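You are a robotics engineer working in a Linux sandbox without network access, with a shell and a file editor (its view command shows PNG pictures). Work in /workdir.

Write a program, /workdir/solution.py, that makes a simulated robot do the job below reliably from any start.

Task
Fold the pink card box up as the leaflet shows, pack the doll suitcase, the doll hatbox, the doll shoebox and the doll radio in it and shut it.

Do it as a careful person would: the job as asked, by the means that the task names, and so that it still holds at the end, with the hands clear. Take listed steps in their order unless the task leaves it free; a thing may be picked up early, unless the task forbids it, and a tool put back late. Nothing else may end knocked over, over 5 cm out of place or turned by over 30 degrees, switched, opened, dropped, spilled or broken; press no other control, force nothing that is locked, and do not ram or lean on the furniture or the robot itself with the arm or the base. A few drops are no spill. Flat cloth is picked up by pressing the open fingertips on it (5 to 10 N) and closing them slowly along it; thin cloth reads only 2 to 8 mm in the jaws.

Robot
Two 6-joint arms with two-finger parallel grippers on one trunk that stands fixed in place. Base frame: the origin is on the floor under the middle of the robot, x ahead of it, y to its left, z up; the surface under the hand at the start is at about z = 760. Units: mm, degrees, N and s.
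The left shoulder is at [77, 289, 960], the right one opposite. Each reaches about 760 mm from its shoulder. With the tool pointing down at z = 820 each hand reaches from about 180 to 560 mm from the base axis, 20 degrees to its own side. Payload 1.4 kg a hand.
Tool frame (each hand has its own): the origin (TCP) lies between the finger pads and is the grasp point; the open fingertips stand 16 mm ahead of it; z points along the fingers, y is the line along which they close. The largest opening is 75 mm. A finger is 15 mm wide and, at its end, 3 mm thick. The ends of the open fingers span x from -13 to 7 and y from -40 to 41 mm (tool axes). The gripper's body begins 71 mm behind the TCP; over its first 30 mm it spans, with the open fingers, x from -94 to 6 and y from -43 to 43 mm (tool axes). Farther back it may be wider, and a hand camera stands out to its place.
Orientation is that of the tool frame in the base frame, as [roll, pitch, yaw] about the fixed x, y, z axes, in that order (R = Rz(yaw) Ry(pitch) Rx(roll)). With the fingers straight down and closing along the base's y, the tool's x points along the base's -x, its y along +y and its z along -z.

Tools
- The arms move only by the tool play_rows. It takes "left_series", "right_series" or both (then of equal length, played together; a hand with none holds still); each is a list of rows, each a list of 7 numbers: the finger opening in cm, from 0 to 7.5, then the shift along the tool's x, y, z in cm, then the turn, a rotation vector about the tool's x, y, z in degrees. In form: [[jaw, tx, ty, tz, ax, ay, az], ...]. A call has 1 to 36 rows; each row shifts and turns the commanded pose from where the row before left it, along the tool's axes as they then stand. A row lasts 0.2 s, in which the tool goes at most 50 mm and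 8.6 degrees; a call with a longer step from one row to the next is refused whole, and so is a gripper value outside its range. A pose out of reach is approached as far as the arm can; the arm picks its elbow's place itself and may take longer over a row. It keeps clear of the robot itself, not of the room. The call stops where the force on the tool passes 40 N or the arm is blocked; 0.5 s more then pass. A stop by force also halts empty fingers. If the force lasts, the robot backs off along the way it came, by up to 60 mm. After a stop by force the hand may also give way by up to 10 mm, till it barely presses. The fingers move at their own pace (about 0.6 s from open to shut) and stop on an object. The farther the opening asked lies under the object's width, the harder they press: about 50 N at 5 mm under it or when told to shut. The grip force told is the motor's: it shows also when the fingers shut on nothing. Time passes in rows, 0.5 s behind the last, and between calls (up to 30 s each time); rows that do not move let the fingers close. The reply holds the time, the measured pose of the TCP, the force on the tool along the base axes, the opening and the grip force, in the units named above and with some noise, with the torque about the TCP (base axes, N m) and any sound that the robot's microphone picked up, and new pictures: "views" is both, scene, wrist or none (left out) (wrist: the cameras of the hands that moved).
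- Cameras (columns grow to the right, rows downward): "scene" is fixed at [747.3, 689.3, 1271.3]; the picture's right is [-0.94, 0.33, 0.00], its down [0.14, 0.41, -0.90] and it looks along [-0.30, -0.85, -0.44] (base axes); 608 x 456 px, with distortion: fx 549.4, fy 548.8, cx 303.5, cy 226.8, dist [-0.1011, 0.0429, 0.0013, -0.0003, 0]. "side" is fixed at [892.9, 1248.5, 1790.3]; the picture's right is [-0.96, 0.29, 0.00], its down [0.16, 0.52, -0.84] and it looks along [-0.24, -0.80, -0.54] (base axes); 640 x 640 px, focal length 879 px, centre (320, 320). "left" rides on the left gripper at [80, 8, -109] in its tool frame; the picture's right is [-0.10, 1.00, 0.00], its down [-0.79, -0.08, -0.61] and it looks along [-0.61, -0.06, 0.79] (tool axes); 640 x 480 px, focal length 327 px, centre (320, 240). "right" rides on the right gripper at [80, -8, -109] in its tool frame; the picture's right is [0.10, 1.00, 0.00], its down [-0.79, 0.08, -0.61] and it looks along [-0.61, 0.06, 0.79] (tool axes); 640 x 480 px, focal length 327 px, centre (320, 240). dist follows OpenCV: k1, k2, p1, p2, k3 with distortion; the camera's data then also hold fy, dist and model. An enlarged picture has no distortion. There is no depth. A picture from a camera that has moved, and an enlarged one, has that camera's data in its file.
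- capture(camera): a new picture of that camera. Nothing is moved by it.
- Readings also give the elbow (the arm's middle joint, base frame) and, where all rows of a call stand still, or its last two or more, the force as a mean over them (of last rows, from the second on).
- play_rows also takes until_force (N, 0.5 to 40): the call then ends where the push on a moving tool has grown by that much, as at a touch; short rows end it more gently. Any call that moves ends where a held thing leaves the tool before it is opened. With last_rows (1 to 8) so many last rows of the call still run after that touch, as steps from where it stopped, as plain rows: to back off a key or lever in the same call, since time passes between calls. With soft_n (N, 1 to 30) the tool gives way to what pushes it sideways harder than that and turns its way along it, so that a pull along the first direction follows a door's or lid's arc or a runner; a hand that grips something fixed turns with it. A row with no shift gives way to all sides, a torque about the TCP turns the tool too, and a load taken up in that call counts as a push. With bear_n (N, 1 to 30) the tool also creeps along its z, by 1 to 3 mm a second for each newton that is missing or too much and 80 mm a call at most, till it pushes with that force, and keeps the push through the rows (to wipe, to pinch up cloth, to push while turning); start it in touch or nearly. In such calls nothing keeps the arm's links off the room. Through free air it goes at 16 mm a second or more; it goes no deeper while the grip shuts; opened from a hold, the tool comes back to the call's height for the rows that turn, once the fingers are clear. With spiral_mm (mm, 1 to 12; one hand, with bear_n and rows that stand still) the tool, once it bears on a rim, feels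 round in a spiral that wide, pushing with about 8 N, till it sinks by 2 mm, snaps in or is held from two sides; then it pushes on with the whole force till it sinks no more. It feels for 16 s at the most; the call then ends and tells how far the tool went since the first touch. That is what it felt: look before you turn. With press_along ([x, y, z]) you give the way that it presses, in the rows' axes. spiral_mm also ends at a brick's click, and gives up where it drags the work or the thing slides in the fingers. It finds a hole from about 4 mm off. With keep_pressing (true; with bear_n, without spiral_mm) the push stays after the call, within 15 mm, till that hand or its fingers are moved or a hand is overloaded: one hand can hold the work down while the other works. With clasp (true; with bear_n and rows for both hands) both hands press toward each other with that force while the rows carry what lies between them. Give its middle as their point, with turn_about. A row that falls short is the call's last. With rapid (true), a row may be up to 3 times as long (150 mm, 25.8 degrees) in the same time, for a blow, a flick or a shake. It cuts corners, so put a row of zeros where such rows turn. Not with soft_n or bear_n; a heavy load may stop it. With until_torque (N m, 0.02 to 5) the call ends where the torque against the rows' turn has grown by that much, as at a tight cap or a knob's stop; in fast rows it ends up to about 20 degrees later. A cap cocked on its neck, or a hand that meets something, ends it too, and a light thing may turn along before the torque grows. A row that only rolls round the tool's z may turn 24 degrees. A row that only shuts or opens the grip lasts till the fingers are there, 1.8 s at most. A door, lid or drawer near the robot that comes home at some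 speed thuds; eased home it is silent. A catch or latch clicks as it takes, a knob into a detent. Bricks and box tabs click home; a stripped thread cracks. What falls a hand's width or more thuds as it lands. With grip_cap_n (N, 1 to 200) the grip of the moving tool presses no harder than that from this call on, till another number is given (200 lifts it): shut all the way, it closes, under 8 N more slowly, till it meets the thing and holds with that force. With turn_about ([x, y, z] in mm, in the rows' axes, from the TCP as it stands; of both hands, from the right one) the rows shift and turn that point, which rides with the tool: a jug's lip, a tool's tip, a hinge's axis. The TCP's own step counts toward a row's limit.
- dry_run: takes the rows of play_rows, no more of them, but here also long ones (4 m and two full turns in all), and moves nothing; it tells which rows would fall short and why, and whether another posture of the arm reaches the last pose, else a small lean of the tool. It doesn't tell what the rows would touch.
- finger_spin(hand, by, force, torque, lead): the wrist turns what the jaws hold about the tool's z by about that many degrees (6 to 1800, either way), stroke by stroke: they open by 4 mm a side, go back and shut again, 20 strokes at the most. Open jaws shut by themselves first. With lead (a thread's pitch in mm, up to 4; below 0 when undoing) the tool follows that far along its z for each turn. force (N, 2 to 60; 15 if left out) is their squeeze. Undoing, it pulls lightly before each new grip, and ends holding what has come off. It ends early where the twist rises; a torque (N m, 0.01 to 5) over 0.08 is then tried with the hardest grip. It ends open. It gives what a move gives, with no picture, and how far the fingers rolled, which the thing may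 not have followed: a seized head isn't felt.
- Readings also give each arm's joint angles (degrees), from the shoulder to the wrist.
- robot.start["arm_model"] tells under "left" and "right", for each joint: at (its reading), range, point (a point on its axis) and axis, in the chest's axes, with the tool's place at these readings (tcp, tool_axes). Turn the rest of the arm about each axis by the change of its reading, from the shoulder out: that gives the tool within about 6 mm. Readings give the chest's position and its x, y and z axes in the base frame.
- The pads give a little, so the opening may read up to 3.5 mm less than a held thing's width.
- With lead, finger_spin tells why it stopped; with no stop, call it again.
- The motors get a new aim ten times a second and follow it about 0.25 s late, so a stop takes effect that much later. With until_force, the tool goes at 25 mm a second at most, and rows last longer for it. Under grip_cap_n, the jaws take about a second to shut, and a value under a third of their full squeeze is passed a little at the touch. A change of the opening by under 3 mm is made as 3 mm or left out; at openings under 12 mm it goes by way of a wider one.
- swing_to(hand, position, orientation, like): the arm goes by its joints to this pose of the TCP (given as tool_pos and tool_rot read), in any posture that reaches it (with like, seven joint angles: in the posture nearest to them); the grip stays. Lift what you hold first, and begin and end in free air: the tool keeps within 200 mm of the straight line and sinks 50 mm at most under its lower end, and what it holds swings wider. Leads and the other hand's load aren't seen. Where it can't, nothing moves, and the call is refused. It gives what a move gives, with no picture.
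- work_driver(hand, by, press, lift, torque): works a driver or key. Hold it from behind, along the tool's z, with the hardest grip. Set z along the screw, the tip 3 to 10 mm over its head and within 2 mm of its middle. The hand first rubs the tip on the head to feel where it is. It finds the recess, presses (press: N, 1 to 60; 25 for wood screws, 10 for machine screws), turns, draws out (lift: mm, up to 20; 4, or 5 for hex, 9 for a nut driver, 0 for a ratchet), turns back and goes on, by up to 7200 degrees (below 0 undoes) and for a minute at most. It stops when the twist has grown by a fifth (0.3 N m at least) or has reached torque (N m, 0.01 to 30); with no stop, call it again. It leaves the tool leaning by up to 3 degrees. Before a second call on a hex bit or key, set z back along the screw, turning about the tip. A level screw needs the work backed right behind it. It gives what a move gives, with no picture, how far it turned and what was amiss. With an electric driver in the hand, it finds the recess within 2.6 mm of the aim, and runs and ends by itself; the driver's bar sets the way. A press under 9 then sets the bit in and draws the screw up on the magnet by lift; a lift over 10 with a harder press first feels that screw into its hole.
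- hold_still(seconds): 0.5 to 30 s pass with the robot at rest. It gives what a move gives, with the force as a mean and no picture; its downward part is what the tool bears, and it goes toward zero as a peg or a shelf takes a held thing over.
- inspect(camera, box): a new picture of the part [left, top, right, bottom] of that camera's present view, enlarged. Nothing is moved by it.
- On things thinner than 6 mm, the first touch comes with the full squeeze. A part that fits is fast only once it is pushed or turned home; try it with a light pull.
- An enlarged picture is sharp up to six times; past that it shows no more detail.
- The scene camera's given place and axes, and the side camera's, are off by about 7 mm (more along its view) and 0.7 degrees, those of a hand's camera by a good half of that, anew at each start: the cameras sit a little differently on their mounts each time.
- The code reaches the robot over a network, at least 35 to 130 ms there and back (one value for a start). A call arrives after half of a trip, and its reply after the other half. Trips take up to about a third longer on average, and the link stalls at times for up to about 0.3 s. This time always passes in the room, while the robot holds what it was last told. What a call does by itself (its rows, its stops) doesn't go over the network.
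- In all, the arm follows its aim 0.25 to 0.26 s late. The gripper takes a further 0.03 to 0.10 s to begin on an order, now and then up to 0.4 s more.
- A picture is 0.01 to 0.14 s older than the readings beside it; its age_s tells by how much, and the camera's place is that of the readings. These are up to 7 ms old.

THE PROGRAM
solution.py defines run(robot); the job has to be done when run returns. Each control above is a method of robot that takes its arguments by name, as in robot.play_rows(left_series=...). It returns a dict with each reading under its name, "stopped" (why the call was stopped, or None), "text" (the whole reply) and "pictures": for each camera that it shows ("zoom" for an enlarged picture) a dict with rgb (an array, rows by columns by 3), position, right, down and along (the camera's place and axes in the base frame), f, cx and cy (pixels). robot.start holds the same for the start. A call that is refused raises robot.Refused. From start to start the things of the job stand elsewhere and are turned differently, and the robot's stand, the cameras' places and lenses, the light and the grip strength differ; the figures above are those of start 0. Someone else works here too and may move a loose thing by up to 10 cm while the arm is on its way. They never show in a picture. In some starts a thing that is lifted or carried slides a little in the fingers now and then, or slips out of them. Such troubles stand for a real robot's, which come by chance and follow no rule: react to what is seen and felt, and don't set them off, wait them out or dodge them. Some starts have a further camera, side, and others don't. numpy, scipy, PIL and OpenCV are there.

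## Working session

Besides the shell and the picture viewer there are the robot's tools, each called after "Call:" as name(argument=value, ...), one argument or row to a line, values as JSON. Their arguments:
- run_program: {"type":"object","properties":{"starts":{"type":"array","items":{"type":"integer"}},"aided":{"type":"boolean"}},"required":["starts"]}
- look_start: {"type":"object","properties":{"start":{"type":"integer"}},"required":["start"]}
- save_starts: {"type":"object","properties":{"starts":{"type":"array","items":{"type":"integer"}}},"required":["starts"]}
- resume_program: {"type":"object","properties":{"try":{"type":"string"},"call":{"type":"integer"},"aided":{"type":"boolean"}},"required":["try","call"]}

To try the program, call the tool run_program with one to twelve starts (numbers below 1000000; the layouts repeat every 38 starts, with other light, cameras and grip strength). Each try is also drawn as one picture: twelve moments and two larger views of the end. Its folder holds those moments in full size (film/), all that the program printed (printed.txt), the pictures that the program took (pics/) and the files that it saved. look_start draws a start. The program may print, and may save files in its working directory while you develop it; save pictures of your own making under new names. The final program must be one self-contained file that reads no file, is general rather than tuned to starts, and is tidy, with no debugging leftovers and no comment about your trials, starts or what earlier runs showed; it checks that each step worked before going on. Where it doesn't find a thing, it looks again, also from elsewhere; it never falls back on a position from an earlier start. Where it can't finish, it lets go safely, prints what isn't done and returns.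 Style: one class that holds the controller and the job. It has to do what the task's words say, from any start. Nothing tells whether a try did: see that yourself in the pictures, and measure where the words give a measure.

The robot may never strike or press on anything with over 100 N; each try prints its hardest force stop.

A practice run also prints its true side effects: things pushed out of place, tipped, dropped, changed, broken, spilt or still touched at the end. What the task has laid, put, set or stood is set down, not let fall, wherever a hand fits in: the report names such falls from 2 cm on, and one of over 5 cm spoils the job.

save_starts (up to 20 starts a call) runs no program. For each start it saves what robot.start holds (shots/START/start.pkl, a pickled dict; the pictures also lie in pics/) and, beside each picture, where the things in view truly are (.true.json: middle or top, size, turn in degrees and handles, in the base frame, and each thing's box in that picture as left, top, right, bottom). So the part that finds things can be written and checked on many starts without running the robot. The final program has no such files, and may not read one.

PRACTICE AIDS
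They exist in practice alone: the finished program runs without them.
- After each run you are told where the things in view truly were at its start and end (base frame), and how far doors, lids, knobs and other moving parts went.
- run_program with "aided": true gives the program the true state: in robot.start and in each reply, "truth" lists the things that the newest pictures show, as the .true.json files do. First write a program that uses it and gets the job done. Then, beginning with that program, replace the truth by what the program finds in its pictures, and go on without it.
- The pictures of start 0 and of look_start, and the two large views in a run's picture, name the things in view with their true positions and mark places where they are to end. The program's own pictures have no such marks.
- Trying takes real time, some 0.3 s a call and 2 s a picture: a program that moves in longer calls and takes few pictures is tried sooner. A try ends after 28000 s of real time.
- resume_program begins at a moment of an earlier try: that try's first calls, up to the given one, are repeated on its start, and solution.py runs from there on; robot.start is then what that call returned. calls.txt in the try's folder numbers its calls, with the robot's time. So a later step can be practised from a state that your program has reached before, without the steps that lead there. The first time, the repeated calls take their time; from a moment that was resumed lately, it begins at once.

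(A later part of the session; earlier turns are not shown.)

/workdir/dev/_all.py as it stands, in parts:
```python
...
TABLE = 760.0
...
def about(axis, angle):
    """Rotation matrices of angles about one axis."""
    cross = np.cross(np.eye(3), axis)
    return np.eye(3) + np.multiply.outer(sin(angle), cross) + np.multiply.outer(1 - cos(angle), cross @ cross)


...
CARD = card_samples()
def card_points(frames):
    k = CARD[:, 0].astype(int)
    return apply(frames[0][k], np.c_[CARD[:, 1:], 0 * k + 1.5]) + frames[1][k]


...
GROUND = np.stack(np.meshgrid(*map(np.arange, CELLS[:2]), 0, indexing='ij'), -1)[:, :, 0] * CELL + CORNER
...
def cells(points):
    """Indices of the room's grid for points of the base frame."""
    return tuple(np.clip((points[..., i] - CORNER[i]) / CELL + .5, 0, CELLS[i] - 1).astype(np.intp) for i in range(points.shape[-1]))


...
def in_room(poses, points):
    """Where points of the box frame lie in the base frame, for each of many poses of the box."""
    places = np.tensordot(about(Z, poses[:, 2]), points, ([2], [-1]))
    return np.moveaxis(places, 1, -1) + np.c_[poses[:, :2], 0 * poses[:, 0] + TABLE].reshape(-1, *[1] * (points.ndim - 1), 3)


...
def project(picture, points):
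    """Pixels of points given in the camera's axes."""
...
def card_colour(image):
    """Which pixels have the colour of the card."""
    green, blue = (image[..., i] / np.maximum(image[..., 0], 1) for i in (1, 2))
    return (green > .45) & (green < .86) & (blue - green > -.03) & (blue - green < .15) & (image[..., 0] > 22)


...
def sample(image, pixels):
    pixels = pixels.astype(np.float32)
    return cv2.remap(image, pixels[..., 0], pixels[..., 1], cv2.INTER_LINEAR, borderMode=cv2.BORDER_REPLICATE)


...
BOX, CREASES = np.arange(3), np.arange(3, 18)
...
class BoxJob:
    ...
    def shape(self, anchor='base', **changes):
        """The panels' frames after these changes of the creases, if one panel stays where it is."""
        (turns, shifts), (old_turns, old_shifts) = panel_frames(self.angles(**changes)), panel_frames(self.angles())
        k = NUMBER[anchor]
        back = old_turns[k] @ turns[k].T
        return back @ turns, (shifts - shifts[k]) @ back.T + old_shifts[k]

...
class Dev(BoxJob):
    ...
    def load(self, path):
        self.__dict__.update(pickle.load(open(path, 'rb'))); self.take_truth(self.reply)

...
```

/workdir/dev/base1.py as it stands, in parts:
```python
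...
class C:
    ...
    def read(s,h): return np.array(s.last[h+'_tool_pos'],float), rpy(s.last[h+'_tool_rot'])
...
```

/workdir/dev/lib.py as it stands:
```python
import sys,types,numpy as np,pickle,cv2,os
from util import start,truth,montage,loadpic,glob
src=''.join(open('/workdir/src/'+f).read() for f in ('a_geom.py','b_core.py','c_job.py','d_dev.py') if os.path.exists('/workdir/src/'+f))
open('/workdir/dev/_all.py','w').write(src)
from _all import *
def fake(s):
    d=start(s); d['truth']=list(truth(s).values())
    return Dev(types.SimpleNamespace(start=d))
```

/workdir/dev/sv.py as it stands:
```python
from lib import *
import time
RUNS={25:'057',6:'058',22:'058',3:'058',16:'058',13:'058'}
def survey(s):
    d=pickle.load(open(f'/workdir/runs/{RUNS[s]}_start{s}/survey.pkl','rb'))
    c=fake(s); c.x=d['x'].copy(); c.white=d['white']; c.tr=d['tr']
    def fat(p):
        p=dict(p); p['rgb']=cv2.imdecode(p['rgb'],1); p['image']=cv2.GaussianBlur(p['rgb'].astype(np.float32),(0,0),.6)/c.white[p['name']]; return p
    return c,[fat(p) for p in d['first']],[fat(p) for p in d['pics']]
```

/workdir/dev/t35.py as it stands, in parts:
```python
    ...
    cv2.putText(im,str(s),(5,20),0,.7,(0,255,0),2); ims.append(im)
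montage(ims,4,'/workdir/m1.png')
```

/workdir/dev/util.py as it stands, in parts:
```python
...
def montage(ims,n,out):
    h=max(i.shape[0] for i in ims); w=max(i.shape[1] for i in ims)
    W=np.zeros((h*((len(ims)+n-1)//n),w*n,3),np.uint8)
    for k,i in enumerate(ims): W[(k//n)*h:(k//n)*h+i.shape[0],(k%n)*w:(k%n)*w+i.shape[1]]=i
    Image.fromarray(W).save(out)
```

View /workdir/m1.png

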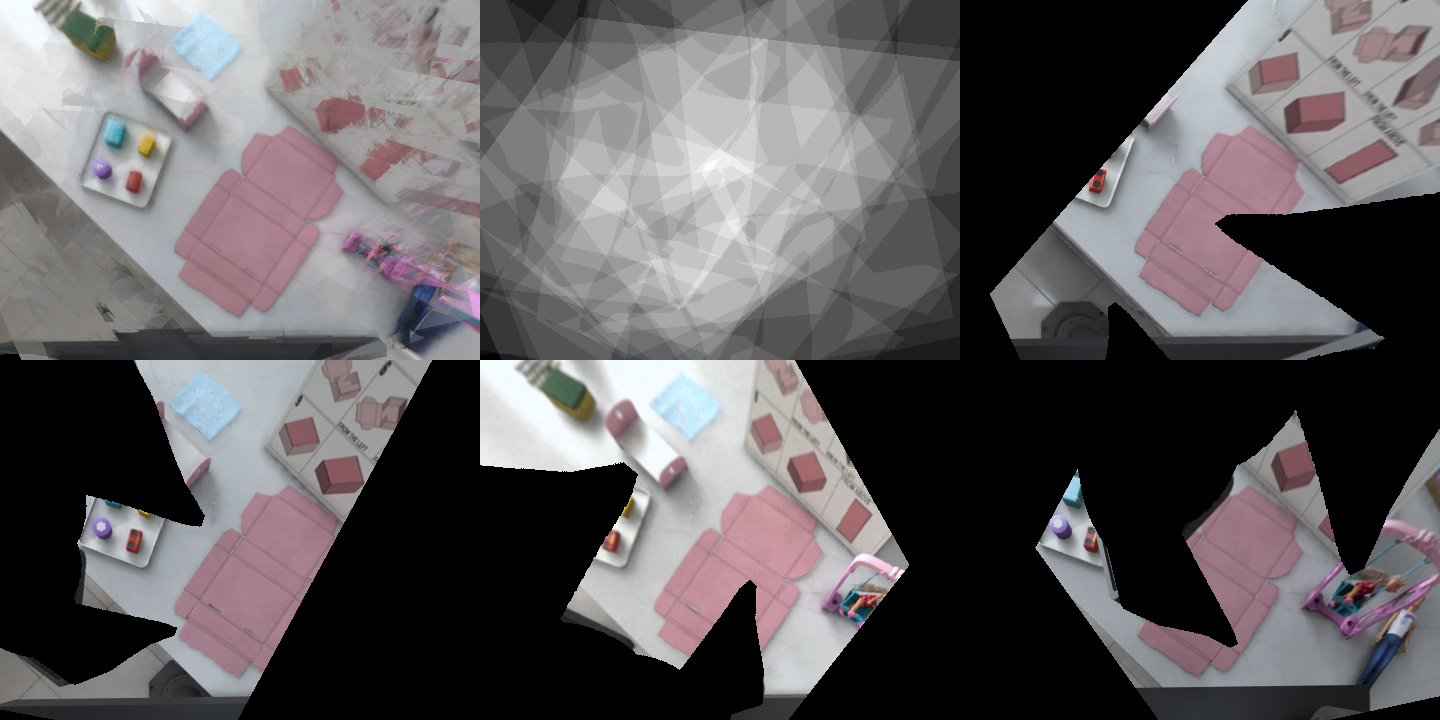

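```bash
cd /workdir/dev; cat > t53.py <<'E'
from sv import *
import matplotlib
E
python -c "import matplotlib" 2>&1 | tail -1
cat > t53.py <<'E'
from sv import *
s=int(sys.argv[1]); x,P,al,tr=pickle.load(open(f'/tmp/cal{s}.pkl','rb'))
G=np.float32(np.stack(np.meshgrid(np.arange(100,1000,2.5),np.arange(-700,500,2.5),0,indexing='ij'),-1)[:,:,0]+[0,0,TABLE])
for p in al:
    p['log']=cv2.GaussianBlur(np.log(p['image'].astype(np.float32)+20),(0,0),.8); p['free']=np.pad(1-p['mask'],1)
def warp(p,z):
    seen=(G+np.float32(z*Z-p['eye']))@np.float32(p['axes']); u=project(p,seen)
    ok=(sample(p['free'],u+1)>0)&(seen[...,2]>50)
    return sample(p['log'],u),cv2.erode(np.uint8(ok),np.ones((3,3)))
t=time.time()
zs=np.r_[0:60:6,60:300:8]
S=[];E=[]
for z in zs:
    tot=0;sq=0;n=0
    for p in al:
        im,ok=warp(p,z)
        g=np.concatenate([cv2.Sobel(im,-1,1,0),cv2.Sobel(im,-1,0,1)],-1)/8
        m=np.sqrt(np.einsum('ijk,ijk->ij',g,g)); g*=(ok/(m+.02))[...,None]
        tot=tot+g; sq=sq+(ok*m/(m+.02))**2; n=n+np.float32(ok)
    coh=(np.einsum('ijk,ijk->ij',tot,tot)-sq)/np.maximum(n*(n-1),12)
    S.append(cv2.GaussianBlur(np.float32(coh),(0,0),2)); E.append(cv2.GaussianBlur(np.float32(sq/np.maximum(n,3)),(0,0),2))
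print(time.time()-t)
S=np.array(S);E=np.array(E); pickle.dump((zs,S,E),open(f'/tmp/sweep{s}.pkl','wb'))
def col(a,hi): return cv2.applyColorMap(np.uint8(np.clip(a/hi,0,1)*255),cv2.COLORMAP_TURBO)[...,::-1]
best=S.argmax(0)
ims=[col(S[0],.4),col(S.max(0),.4),col(zs[best]*(S.max(0)>.08),300),col(E[0],.6),col((S/(E+.03)).max(0),1),col(zs[(S/(E+.03)).argmax(0)]*((S/(E+.03)).max(0)>.35),300)]
montage([i[::-1,::-1] for i in ims],3,'/workdir/m1.png')
E
python t53.py 25
```

```text
ModuleNotFoundError: No module named 'matplotlib'
5.613241672515869
```

View /workdir/m1.png

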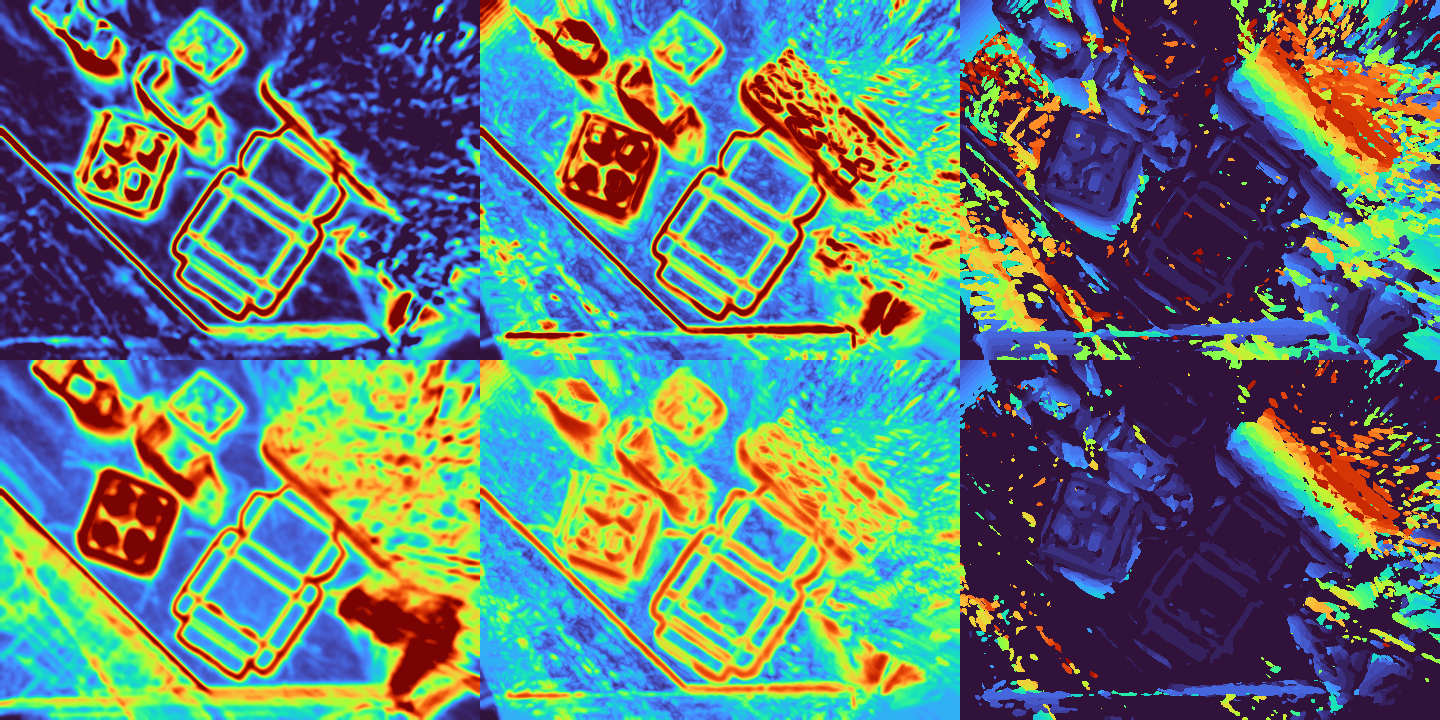

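```bash
cd /workdir/dev; cat > t54.py <<'E'
from sv import *
ims=[]
for s in (25,22,3,16):
    x,P,al,tr=pickle.load(open(f'/tmp/cal{s}.pkl','rb'))
    L=np.stack(np.meshgrid(np.arange(-330,330,1.),np.arange(-260,360,1.),0,indexing='ij'),-1)[:,:,0]
    G=L@about(Z,x[2]).T+[x[0],x[1],TABLE]
    A=[]
    for p in al:
        seen=(G+3*Z-p['eye'])@p['axes']; u=project(p,seen); ok=(sample(np.pad(1-p['mask'],1),u+1)>0)&(seen[...,2]>50)
        im=np.log(sample(p['image'].mean(2),u)+20); w=np.float32(ok); hp=im-cv2.GaussianBlur(im*w,(0,0),8)/np.maximum(cv2.GaussianBlur(w,(0,0),8),1e-3)
        A.append(np.where(ok,hp,np.nan))
    med=np.nan_to_num(np.nanmedian(A,0)); ims.append(np.uint8(np.clip(128+med*1500,0,255)).T[::-1,:,None].repeat(3,2))
montage(ims,2,'/workdir/m1.png')
E
python t54.py 2>/dev/null
```

```text
(no output)
```

View /workdir/m1.png

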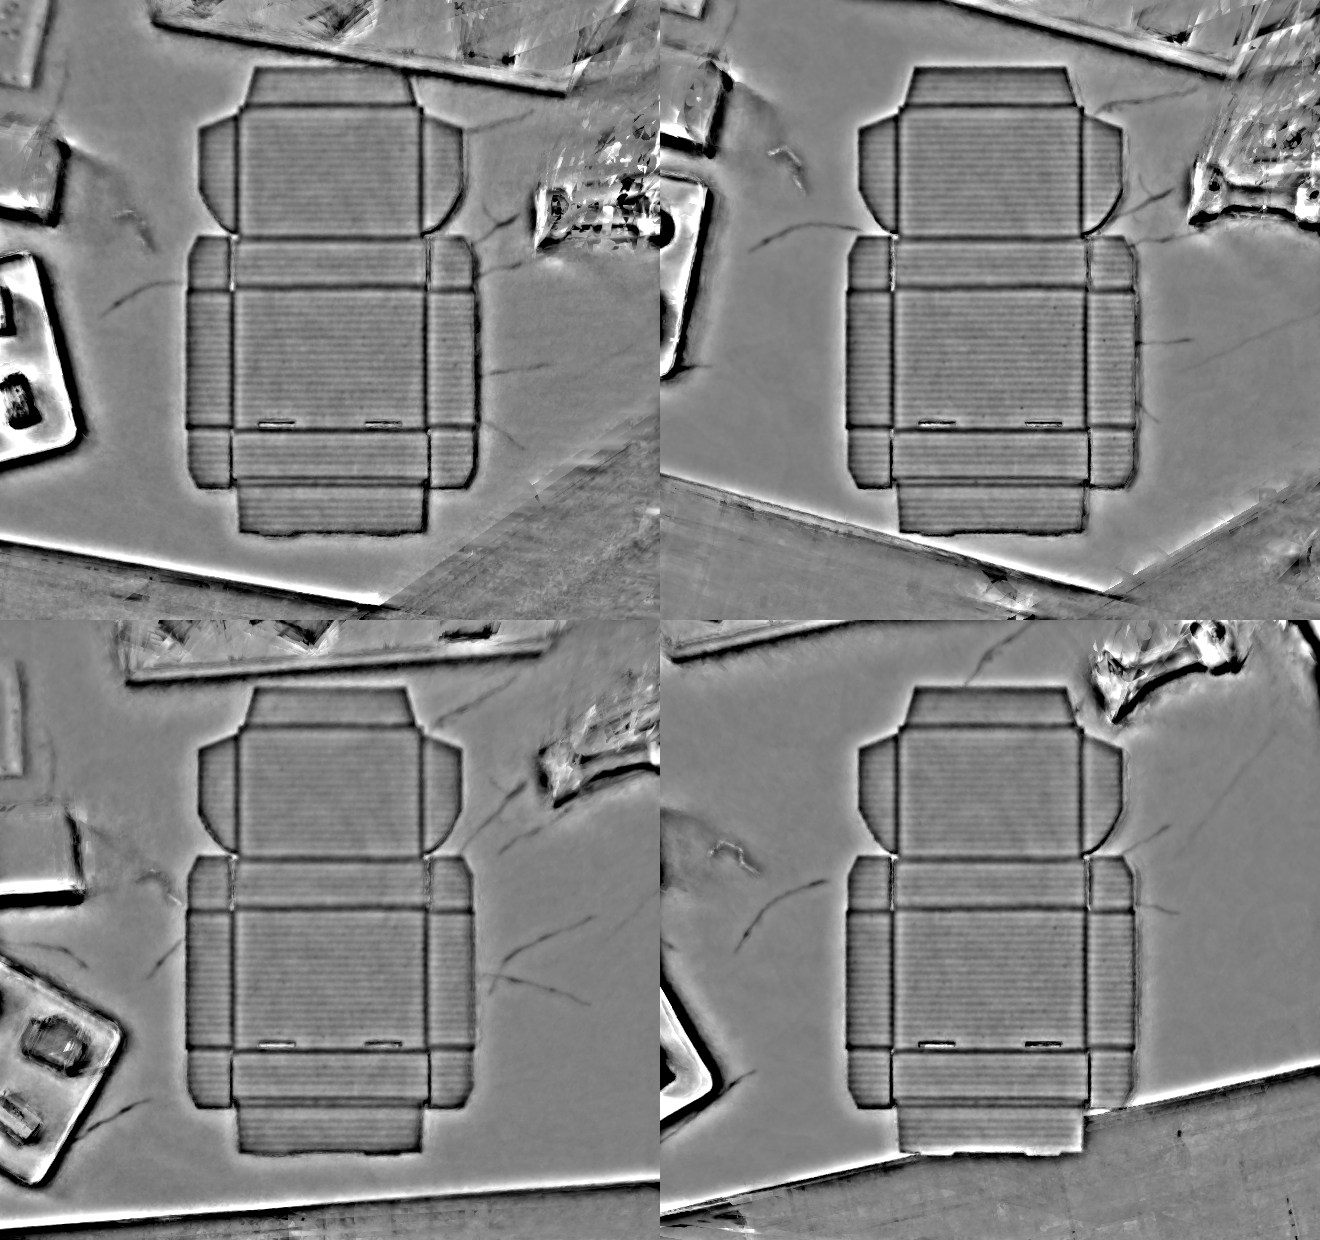

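```bash
cd /workdir/dev; cat > t55.py <<'E'
from sv import *
def disc(r): return cv2.getStructuringElement(cv2.MORPH_ELLIPSE,(2*r+1,2*r+1))
def col(a,hi): return cv2.applyColorMap(np.uint8(np.clip(a/hi,0,1)*255),cv2.COLORMAP_TURBO)[...,::-1]
ims=[]; bus=[]
for s in map(int,sys.argv[1:]):
    x,P,al,tr=pickle.load(open(f'/tmp/cal{s}.pkl','rb')); c=fake(s); c.x=x; t=time.time()
    blank=in_room(x[None,BOX],card_points(c.shape()))[0]
    for p in al:
        lg=np.log(cv2.GaussianBlur(p['image'].astype(np.float32),(0,0),.8)+25)
        rough=np.linalg.norm(cv2.morphologyEx(lg,cv2.MORPH_GRADIENT,disc(1)),axis=2)>.13
        col_=np.ptp(lg,axis=2)>.22
        m=np.zeros(rough.shape,np.uint8); seen=(blank-p['eye'])@p['axes']; u=np.int32(project(p,seen).clip(-3000,3000))
        for k in range(15):
            if (seen[CARD[:,0]==k,2]>20).all(): cv2.fillConvexPoly(m,cv2.convexHull(u[CARD[:,0]==k]),1)
        card=cv2.dilate(cv2.dilate(m,disc(3))&np.uint8(card_colour(p['image'])),disc(4))
        busy=np.uint8((rough|col_)&(card==0)&(p['mask']==0))
        busy=cv2.dilate(cv2.morphologyEx(busy,cv2.MORPH_CLOSE,disc(9)),disc(2))
        p['layers']=np.pad(np.float32(np.dstack([1-p['mask'],busy*(1-p['mask'])])),((1,1),(1,1),(0,0)))
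        if s==int(sys.argv[1]): bus.append(cv2.resize(np.uint8(p['rgb']*np.where(busy[...,None],[1,.4,.4],1)*np.where(p['mask'][...,None],[.5,.5,1],1)),None,fx=.5,fy=.5))
    zs=np.arange(0,331,10); occ=None; H=np.zeros(GROUND.shape[:2])
    for z in zs:
        tot=0
        for p in al:
            seen=(GROUND+z*Z-p['eye'])@p['axes']; tot=tot+sample(p['layers'],project(p,seen)+1)*(seen[...,2:]>50)
        now=tot[...,0]-tot[...,1]<.2*tot[...,0]+.3
        occ=now if occ is None else now&(cv2.dilate(np.uint8(occ),disc(2))>0)
        H[occ]=z+5
    print(time.time()-t)
    im=col(H,330).copy(); im[cells(blank[:,:2])]=255
    ims.append(cv2.resize(im[::-1,::-1],None,fx=1.8,fy=1.8,interpolation=0))
montage(ims,3,'/workdir/m1.png'); montage(bus,5,'/workdir/m2.png')
E
python t55.py 25 22 3 16 6 13
```

```text
2.2138872146606445
1.971862554550171
2.1057400703430176
2.1590001583099365
2.161153554916382
2.041102886199951
```

View /workdir/m1.png

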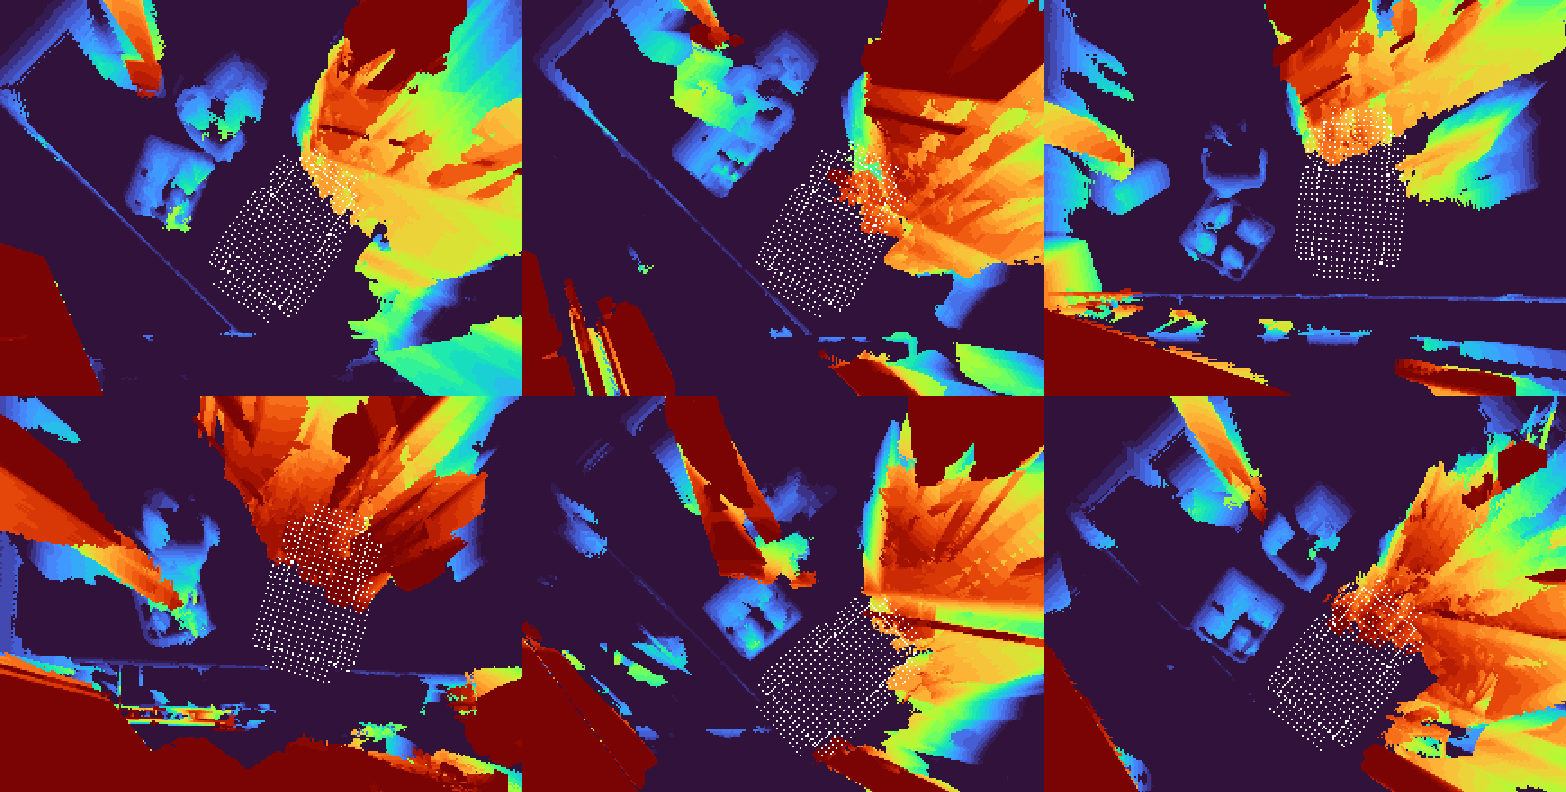

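View /workdir/m2.png

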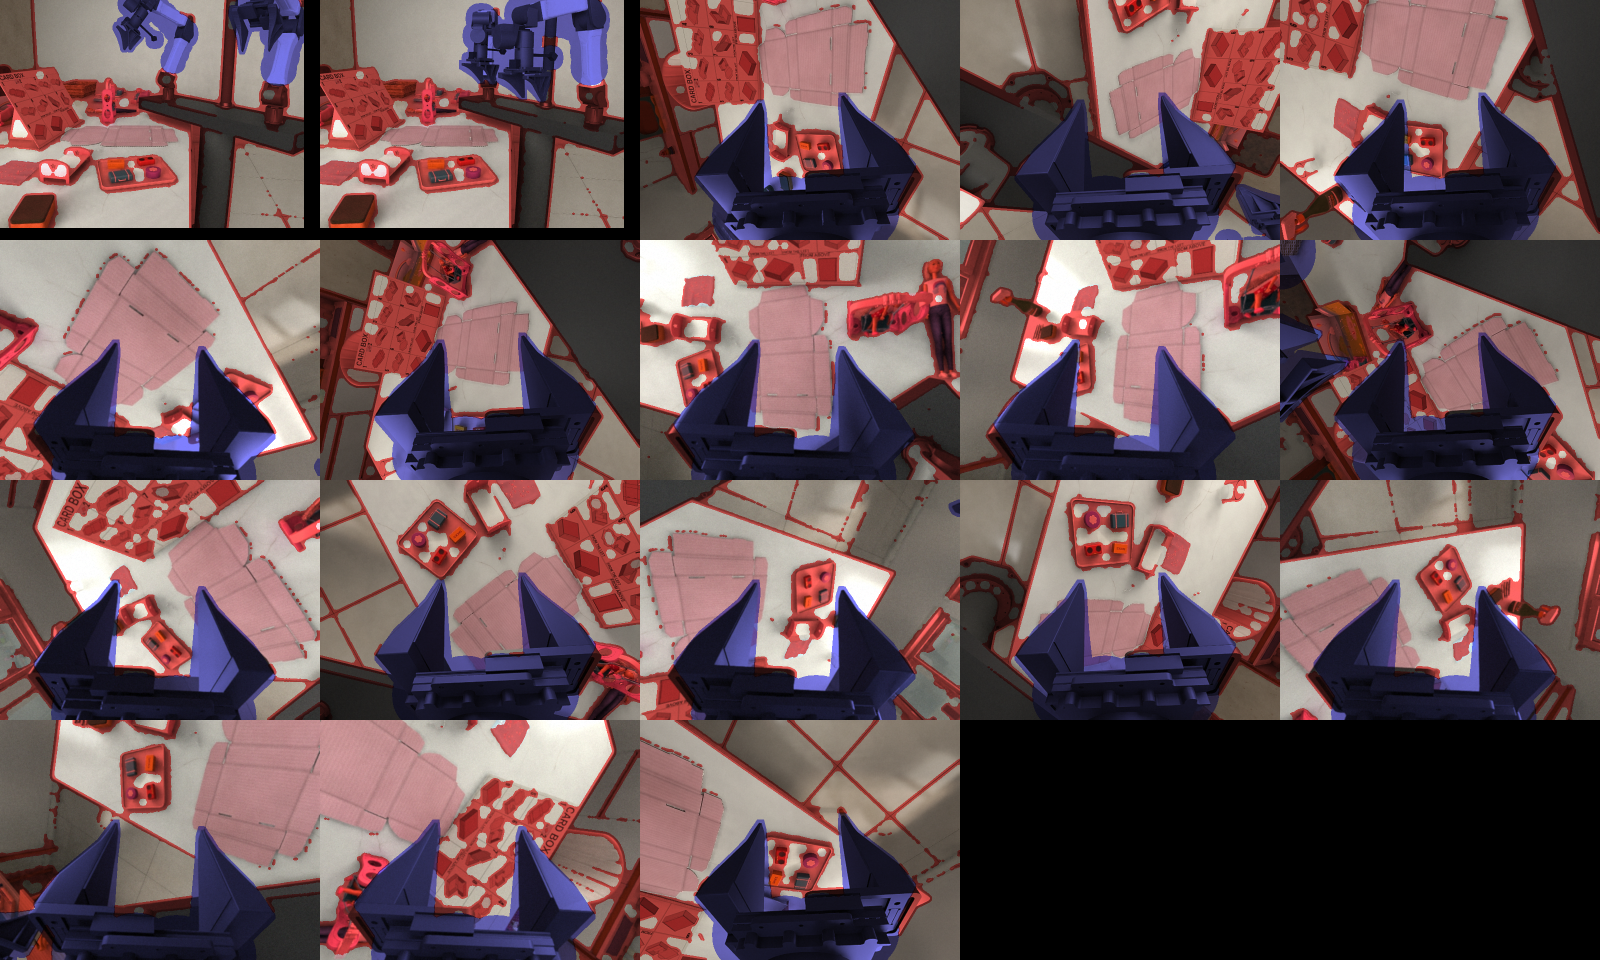

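```bash
cd /workdir/dev; python - <<'E'
s=open('t55.py').read()
a=s.index("    zs=np.arange(0,331,10)"); b=s.index("    print(time.time()-t)")
s=s[:a]+"""    zs=np.arange(0,331,10); occ=True; H=np.zeros(GROUND.shape[:2])
    for z in zs:
        tot=0
        for p in al:
            seen=(GROUND+z*Z-p['eye'])@p['axes']; tot=tot+sample(p['layers'],project(p,seen)+1)*(seen[...,2:]>50)
        tot=cv2.GaussianBlur(tot,(0,0),1)
        occ=occ&(tot[...,0]-tot[...,1]<.3*tot[...,0]+.3)
        H[occ]=z+5
"""+s[b:]
open('t55.py','w').write(s)
E
python t55.py 25 22 3 16 6 13
```

```text
2.0910046100616455
2.0814318656921387
2.1918773651123047
1.8950307369232178
1.9245045185089111
1.9202492237091064
```

View /workdir/m1.png

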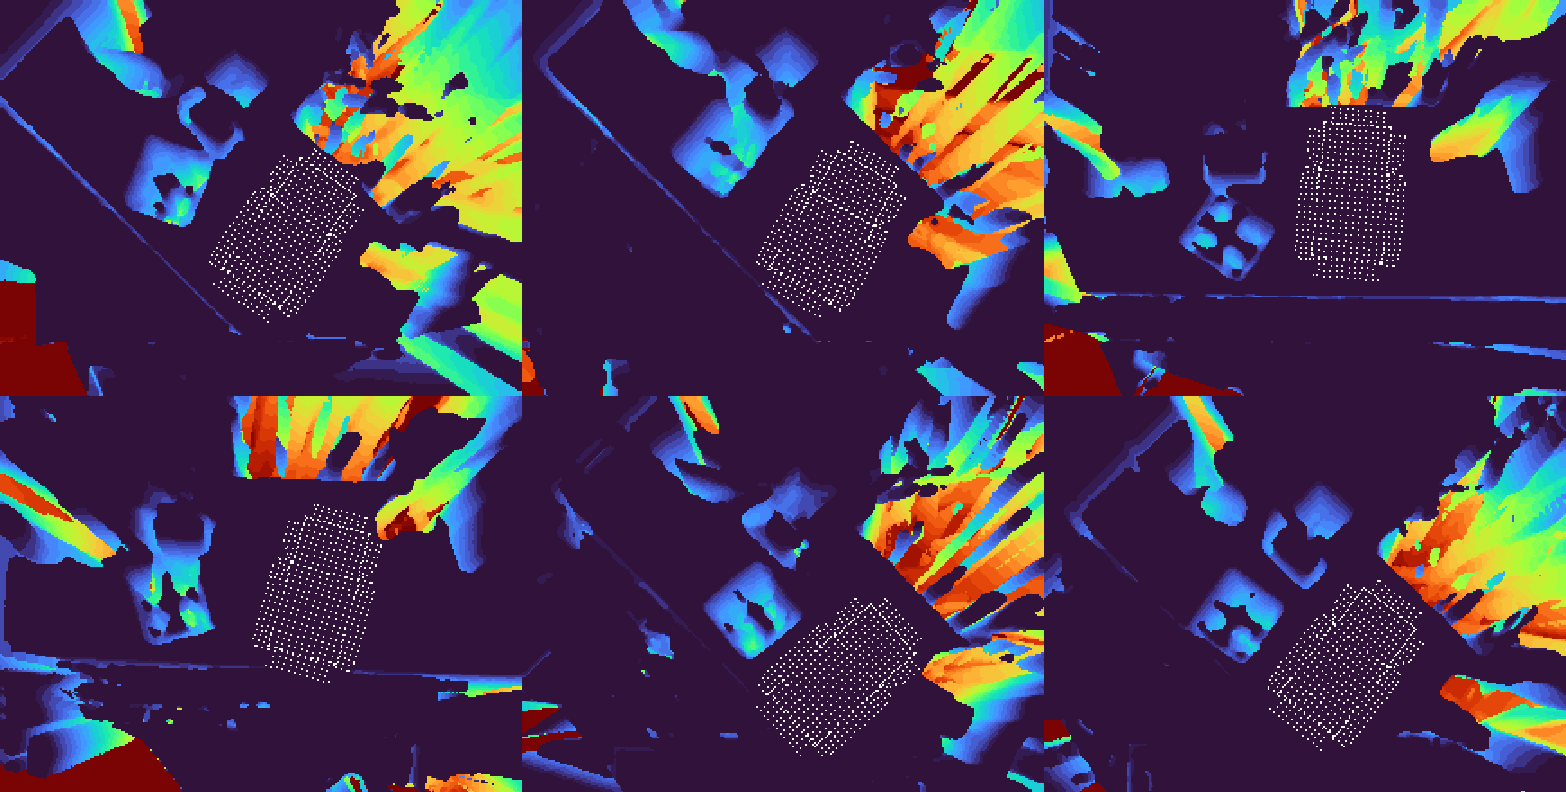

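```bash
cd /workdir/dev; python - <<'E'
s=open('t55.py').read()
s=s.replace("np.dstack([1-p['mask'],busy*(1-p['mask'])])","np.dstack([1-p['mask'],busy*(1-p['mask']),cv2.GaussianBlur(lg[...,::2],(0,0),1.2)])")
a=s.index("    zs=np.arange(0,331,10)"); b=s.index("    print(time.time()-t)")
s=s[:a]+"""    zs=np.arange(0,331,10); occ=True; H=np.zeros(GROUND.shape[:2]); R=[]
    for z in zs:
        tot=0
        for p in al:
            seen=(GROUND+z*Z-p['eye'])@p['axes']; L=sample(p['layers'],project(p,seen)+1)*np.float32(seen[...,2:]>50)
            g=np.concatenate([cv2.Sobel(L[...,2:],-1,1,0),cv2.Sobel(L[...,2:],-1,0,1)],-1)/8
            m=np.linalg.norm(g,axis=2,keepdims=True); ok=cv2.erode(L[...,0],np.ones((3,3)))[...,None]>.99
            tot=tot+np.concatenate([L[...,:2],(ok*m/(m+.04))**2,ok*g/(m+.04)],-1)
        n,b=np.moveaxis(cv2.GaussianBlur(tot[...,:2],(0,0),1),2,0)
        occ=occ&(n-b<.3*n+.3)
        H[occ]=z+5
        R.append(cv2.GaussianBlur(((tot[...,3:]**2).sum(2)-tot[...,2])/np.maximum(n-1,3),(0,0),3)/cv2.GaussianBlur(tot[...,2]+.03*n+.1,(0,0),3))
    R=np.array(R); best=zs[R.argmax(0)]; conf=R.max(0)
    H2=np.where((conf>.4)&(H>0),best+8,H)
"""+s[b:]
s=s.replace("""    im=col(H,330).copy(); im[cells(blank[:,:2])]=255
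    ims.append(cv2.resize(im[::-1,::-1],None,fx=1.8,fy=1.8,interpolation=0))""","""    for im in (col(conf,.8),col(H2,330)):
        im=im.copy(); im[cells(blank[:,:2])]=255
        ims.append(cv2.resize(im[190:20:-1,250:30:-1],None,fx=1.8,fy=1.8,interpolation=0))""").replace("montage(ims,3,","montage(ims,4,")
open('t55.py','w').write(s)
E
python t55.py 25 22 3 16 6 13
```

```text
4.574356317520142
4.2478625774383545
4.178120851516724
4.272908687591553
4.272129535675049
4.406433582305908
```

View /workdir/m1.png

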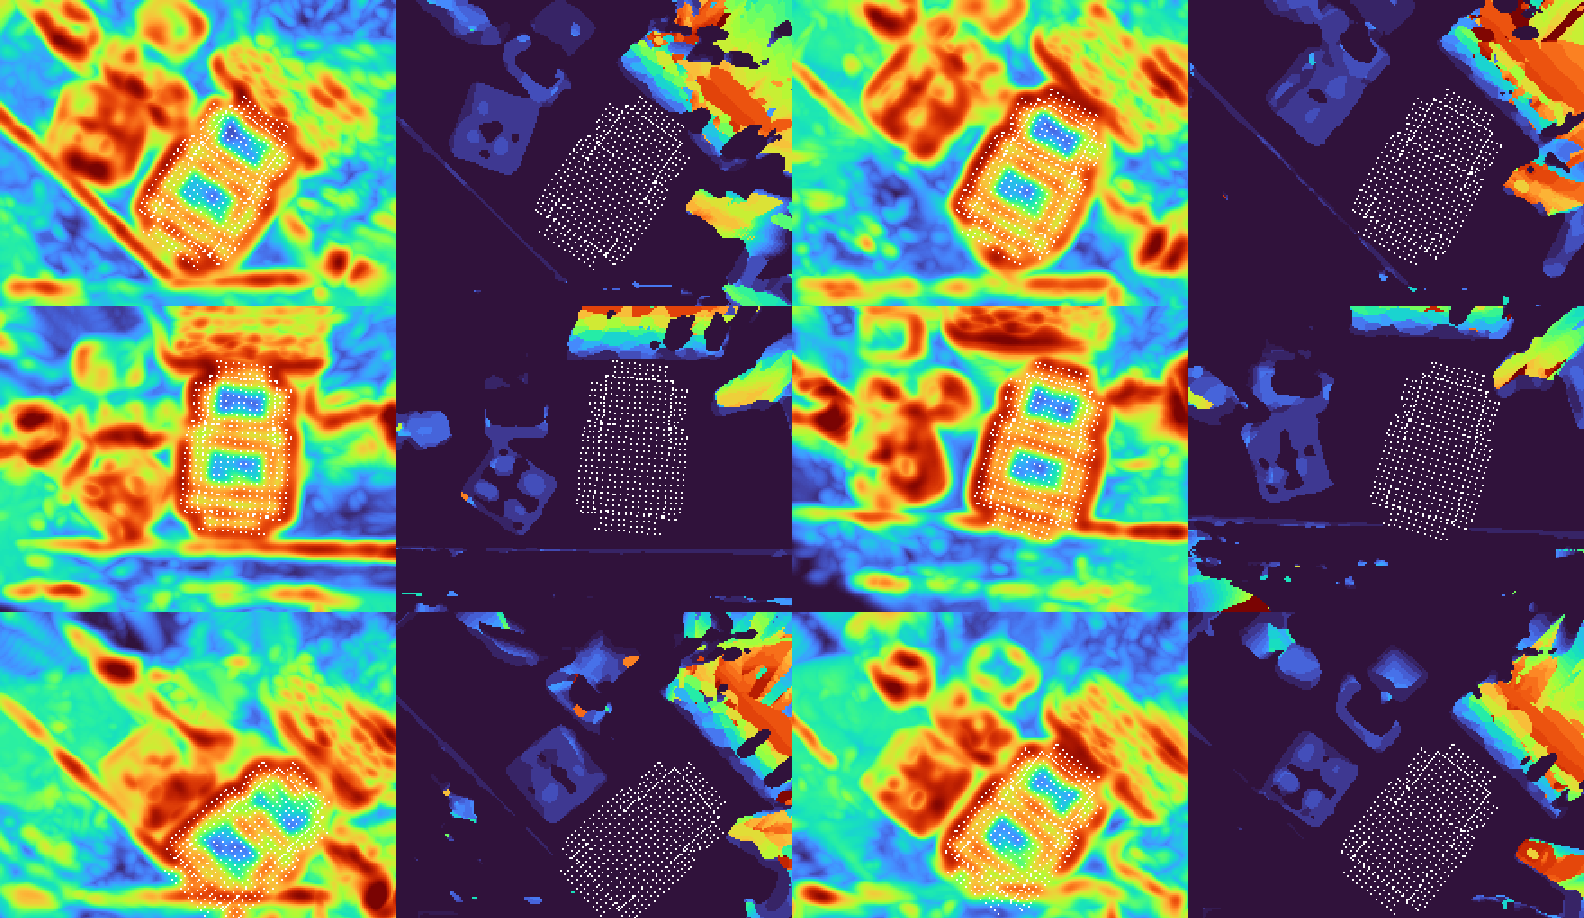

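```bash
cd /workdir/dev; cat > t56.py <<'E'
from sv import *
ims=[]
for s,pt in ((25,(-190,135)),(22,(-198,197)),(3,(-167,92)),(16,(-255,128))):
    x,P,al,tr=pickle.load(open(f'/tmp/cal{s}.pkl','rb')); print([k for k in tr if 'tie' in k])
    L=np.stack(np.meshgrid(np.arange(-50,50,.7)+pt[0],np.arange(-50,50,.7)+pt[1],0,indexing='ij'),-1)[:,:,0]
    G=L@about(Z,x[2]).T+[x[0],x[1],TABLE]; row=[]
    for p in al[1:]:
        seen=(G+3*Z-p['eye'])@p['axes']; u=project(p,seen); ok=(sample(np.pad(1-p['mask'],1),u+1)>0)&(seen[...,2]>50)
        if ok.mean()>.9:
            im=sample(p['image'],u); row.append(np.uint8(np.clip(128+(im/np.median(im)-1)*500,0,255)).transpose(1,0,2)[::-1])
    ims+=(row+[row[0]*0]*10)[:10]
montage(ims,10,'/workdir/m1.png')
E
python t56.py; grep -l "twist" ../shots/*/pics/*.true.json | wc -l; grep -h -o '"name": "twist[^}]*' ../shots/*/pics/*.true.json | head -3
```

```text
[]
[]
['twist tie']
[]
8
"name": "twist tie", "centre": [474.0, -173.0, 764.0], "size": [48.0, 38.0, 8.0], "yaw": -135.0, "tilt": 0, "foot_top_z": [760.0, 768.0]
"name": "twist tie", "centre": [474.0, -173.0, 764.0], "size": [48.0, 38.0, 8.0], "yaw": -135.0, "tilt": 0, "foot_top_z": [760.0, 768.0], "box": [298, 221, 315, 254]
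"name": "twist tie", "centre": [474.0, -173.0, 764.0], "size": [48.0, 38.0, 8.0], "yaw": -135.0, "tilt": 0, "foot_top_z": [760.0, 768.0], "box": [208, 275, 233, 284]
```

View /workdir/m1.png

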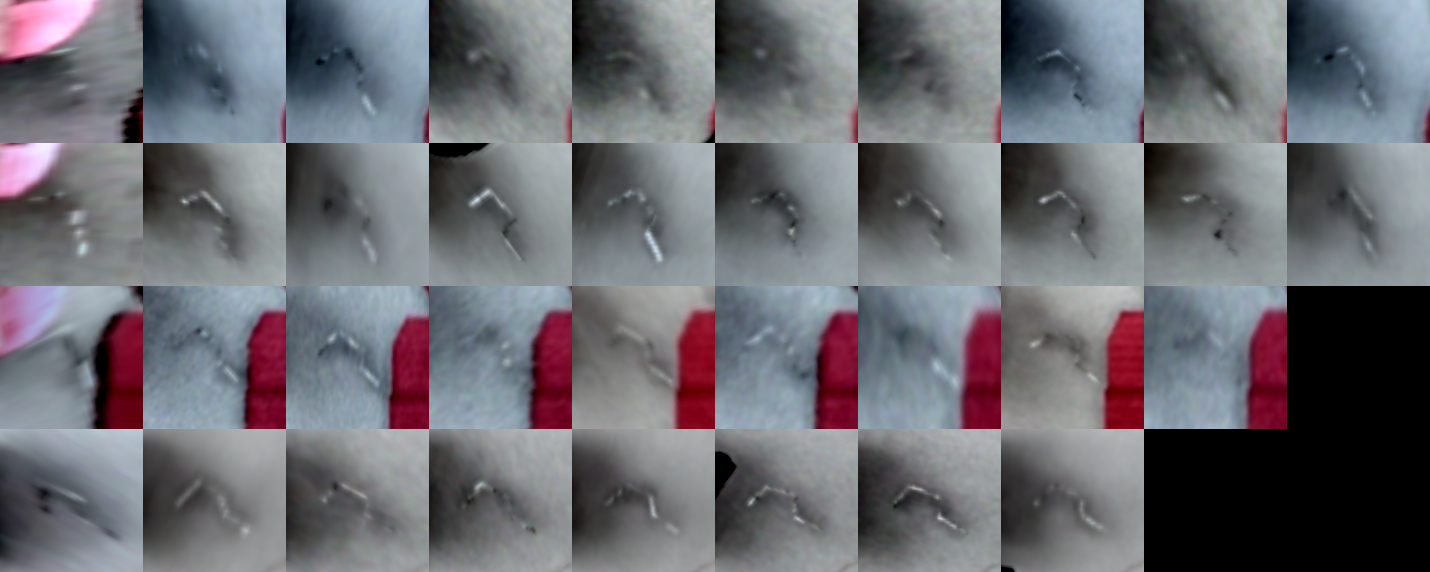

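```bash
cd /workdir/dev; cat > t57.py <<'E'
from sv import *
def disc(r): return cv2.getStructuringElement(cv2.MORPH_ELLIPSE,(2*r+1,2*r+1))
def col(a,hi): return cv2.applyColorMap(np.uint8(np.clip(a/hi,0,1)*255),cv2.COLORMAP_TURBO)[...,::-1]
ims=[]
for s in RUNS:
    x,P,al,tr=pickle.load(open(f'/tmp/cal{s}.pkl','rb')); c=fake(s); c.x=x; t=time.time()
    tot=0; A=[]
    for p in al:
        lg=np.log(p['image'].astype(np.float32).mean(2)+25)
        g=cv2.GaussianBlur(lg,(0,0),.6)
        wire=cv2.dilate(g-cv2.medianBlur(cv2.medianBlur(g,5),5),disc(2))
        edge=cv2.morphologyEx(cv2.GaussianBlur(lg,(0,0),1),cv2.MORPH_GRADIENT,disc(2))
        L=np.pad(np.float32(np.dstack([1-p['mask'],wire,edge])),((1,1),(1,1),(0,0)))
        seen=(GROUND+2*Z-p['eye'])@p['axes']; L=sample(L,project(p,seen)+1)*(seen[...,2:]>50)
        L=np.where(L[...,:1]>.99,L,np.nan); A.append(L-np.nanpercentile(L,30,axis=(0,1)))
    M=np.nan_to_num(np.nanmedian(A,0))
    for im in (col(M[...,1],.02),col(M[...,2],.15)):
        ims.append(cv2.resize(im[190:20:-1,250:30:-1],None,fx=1.8,fy=1.8,interpolation=0))
montage(ims,4,'/workdir/m1.png')
E
python t57.py 2>/dev/null
```

```text
(no output)
```

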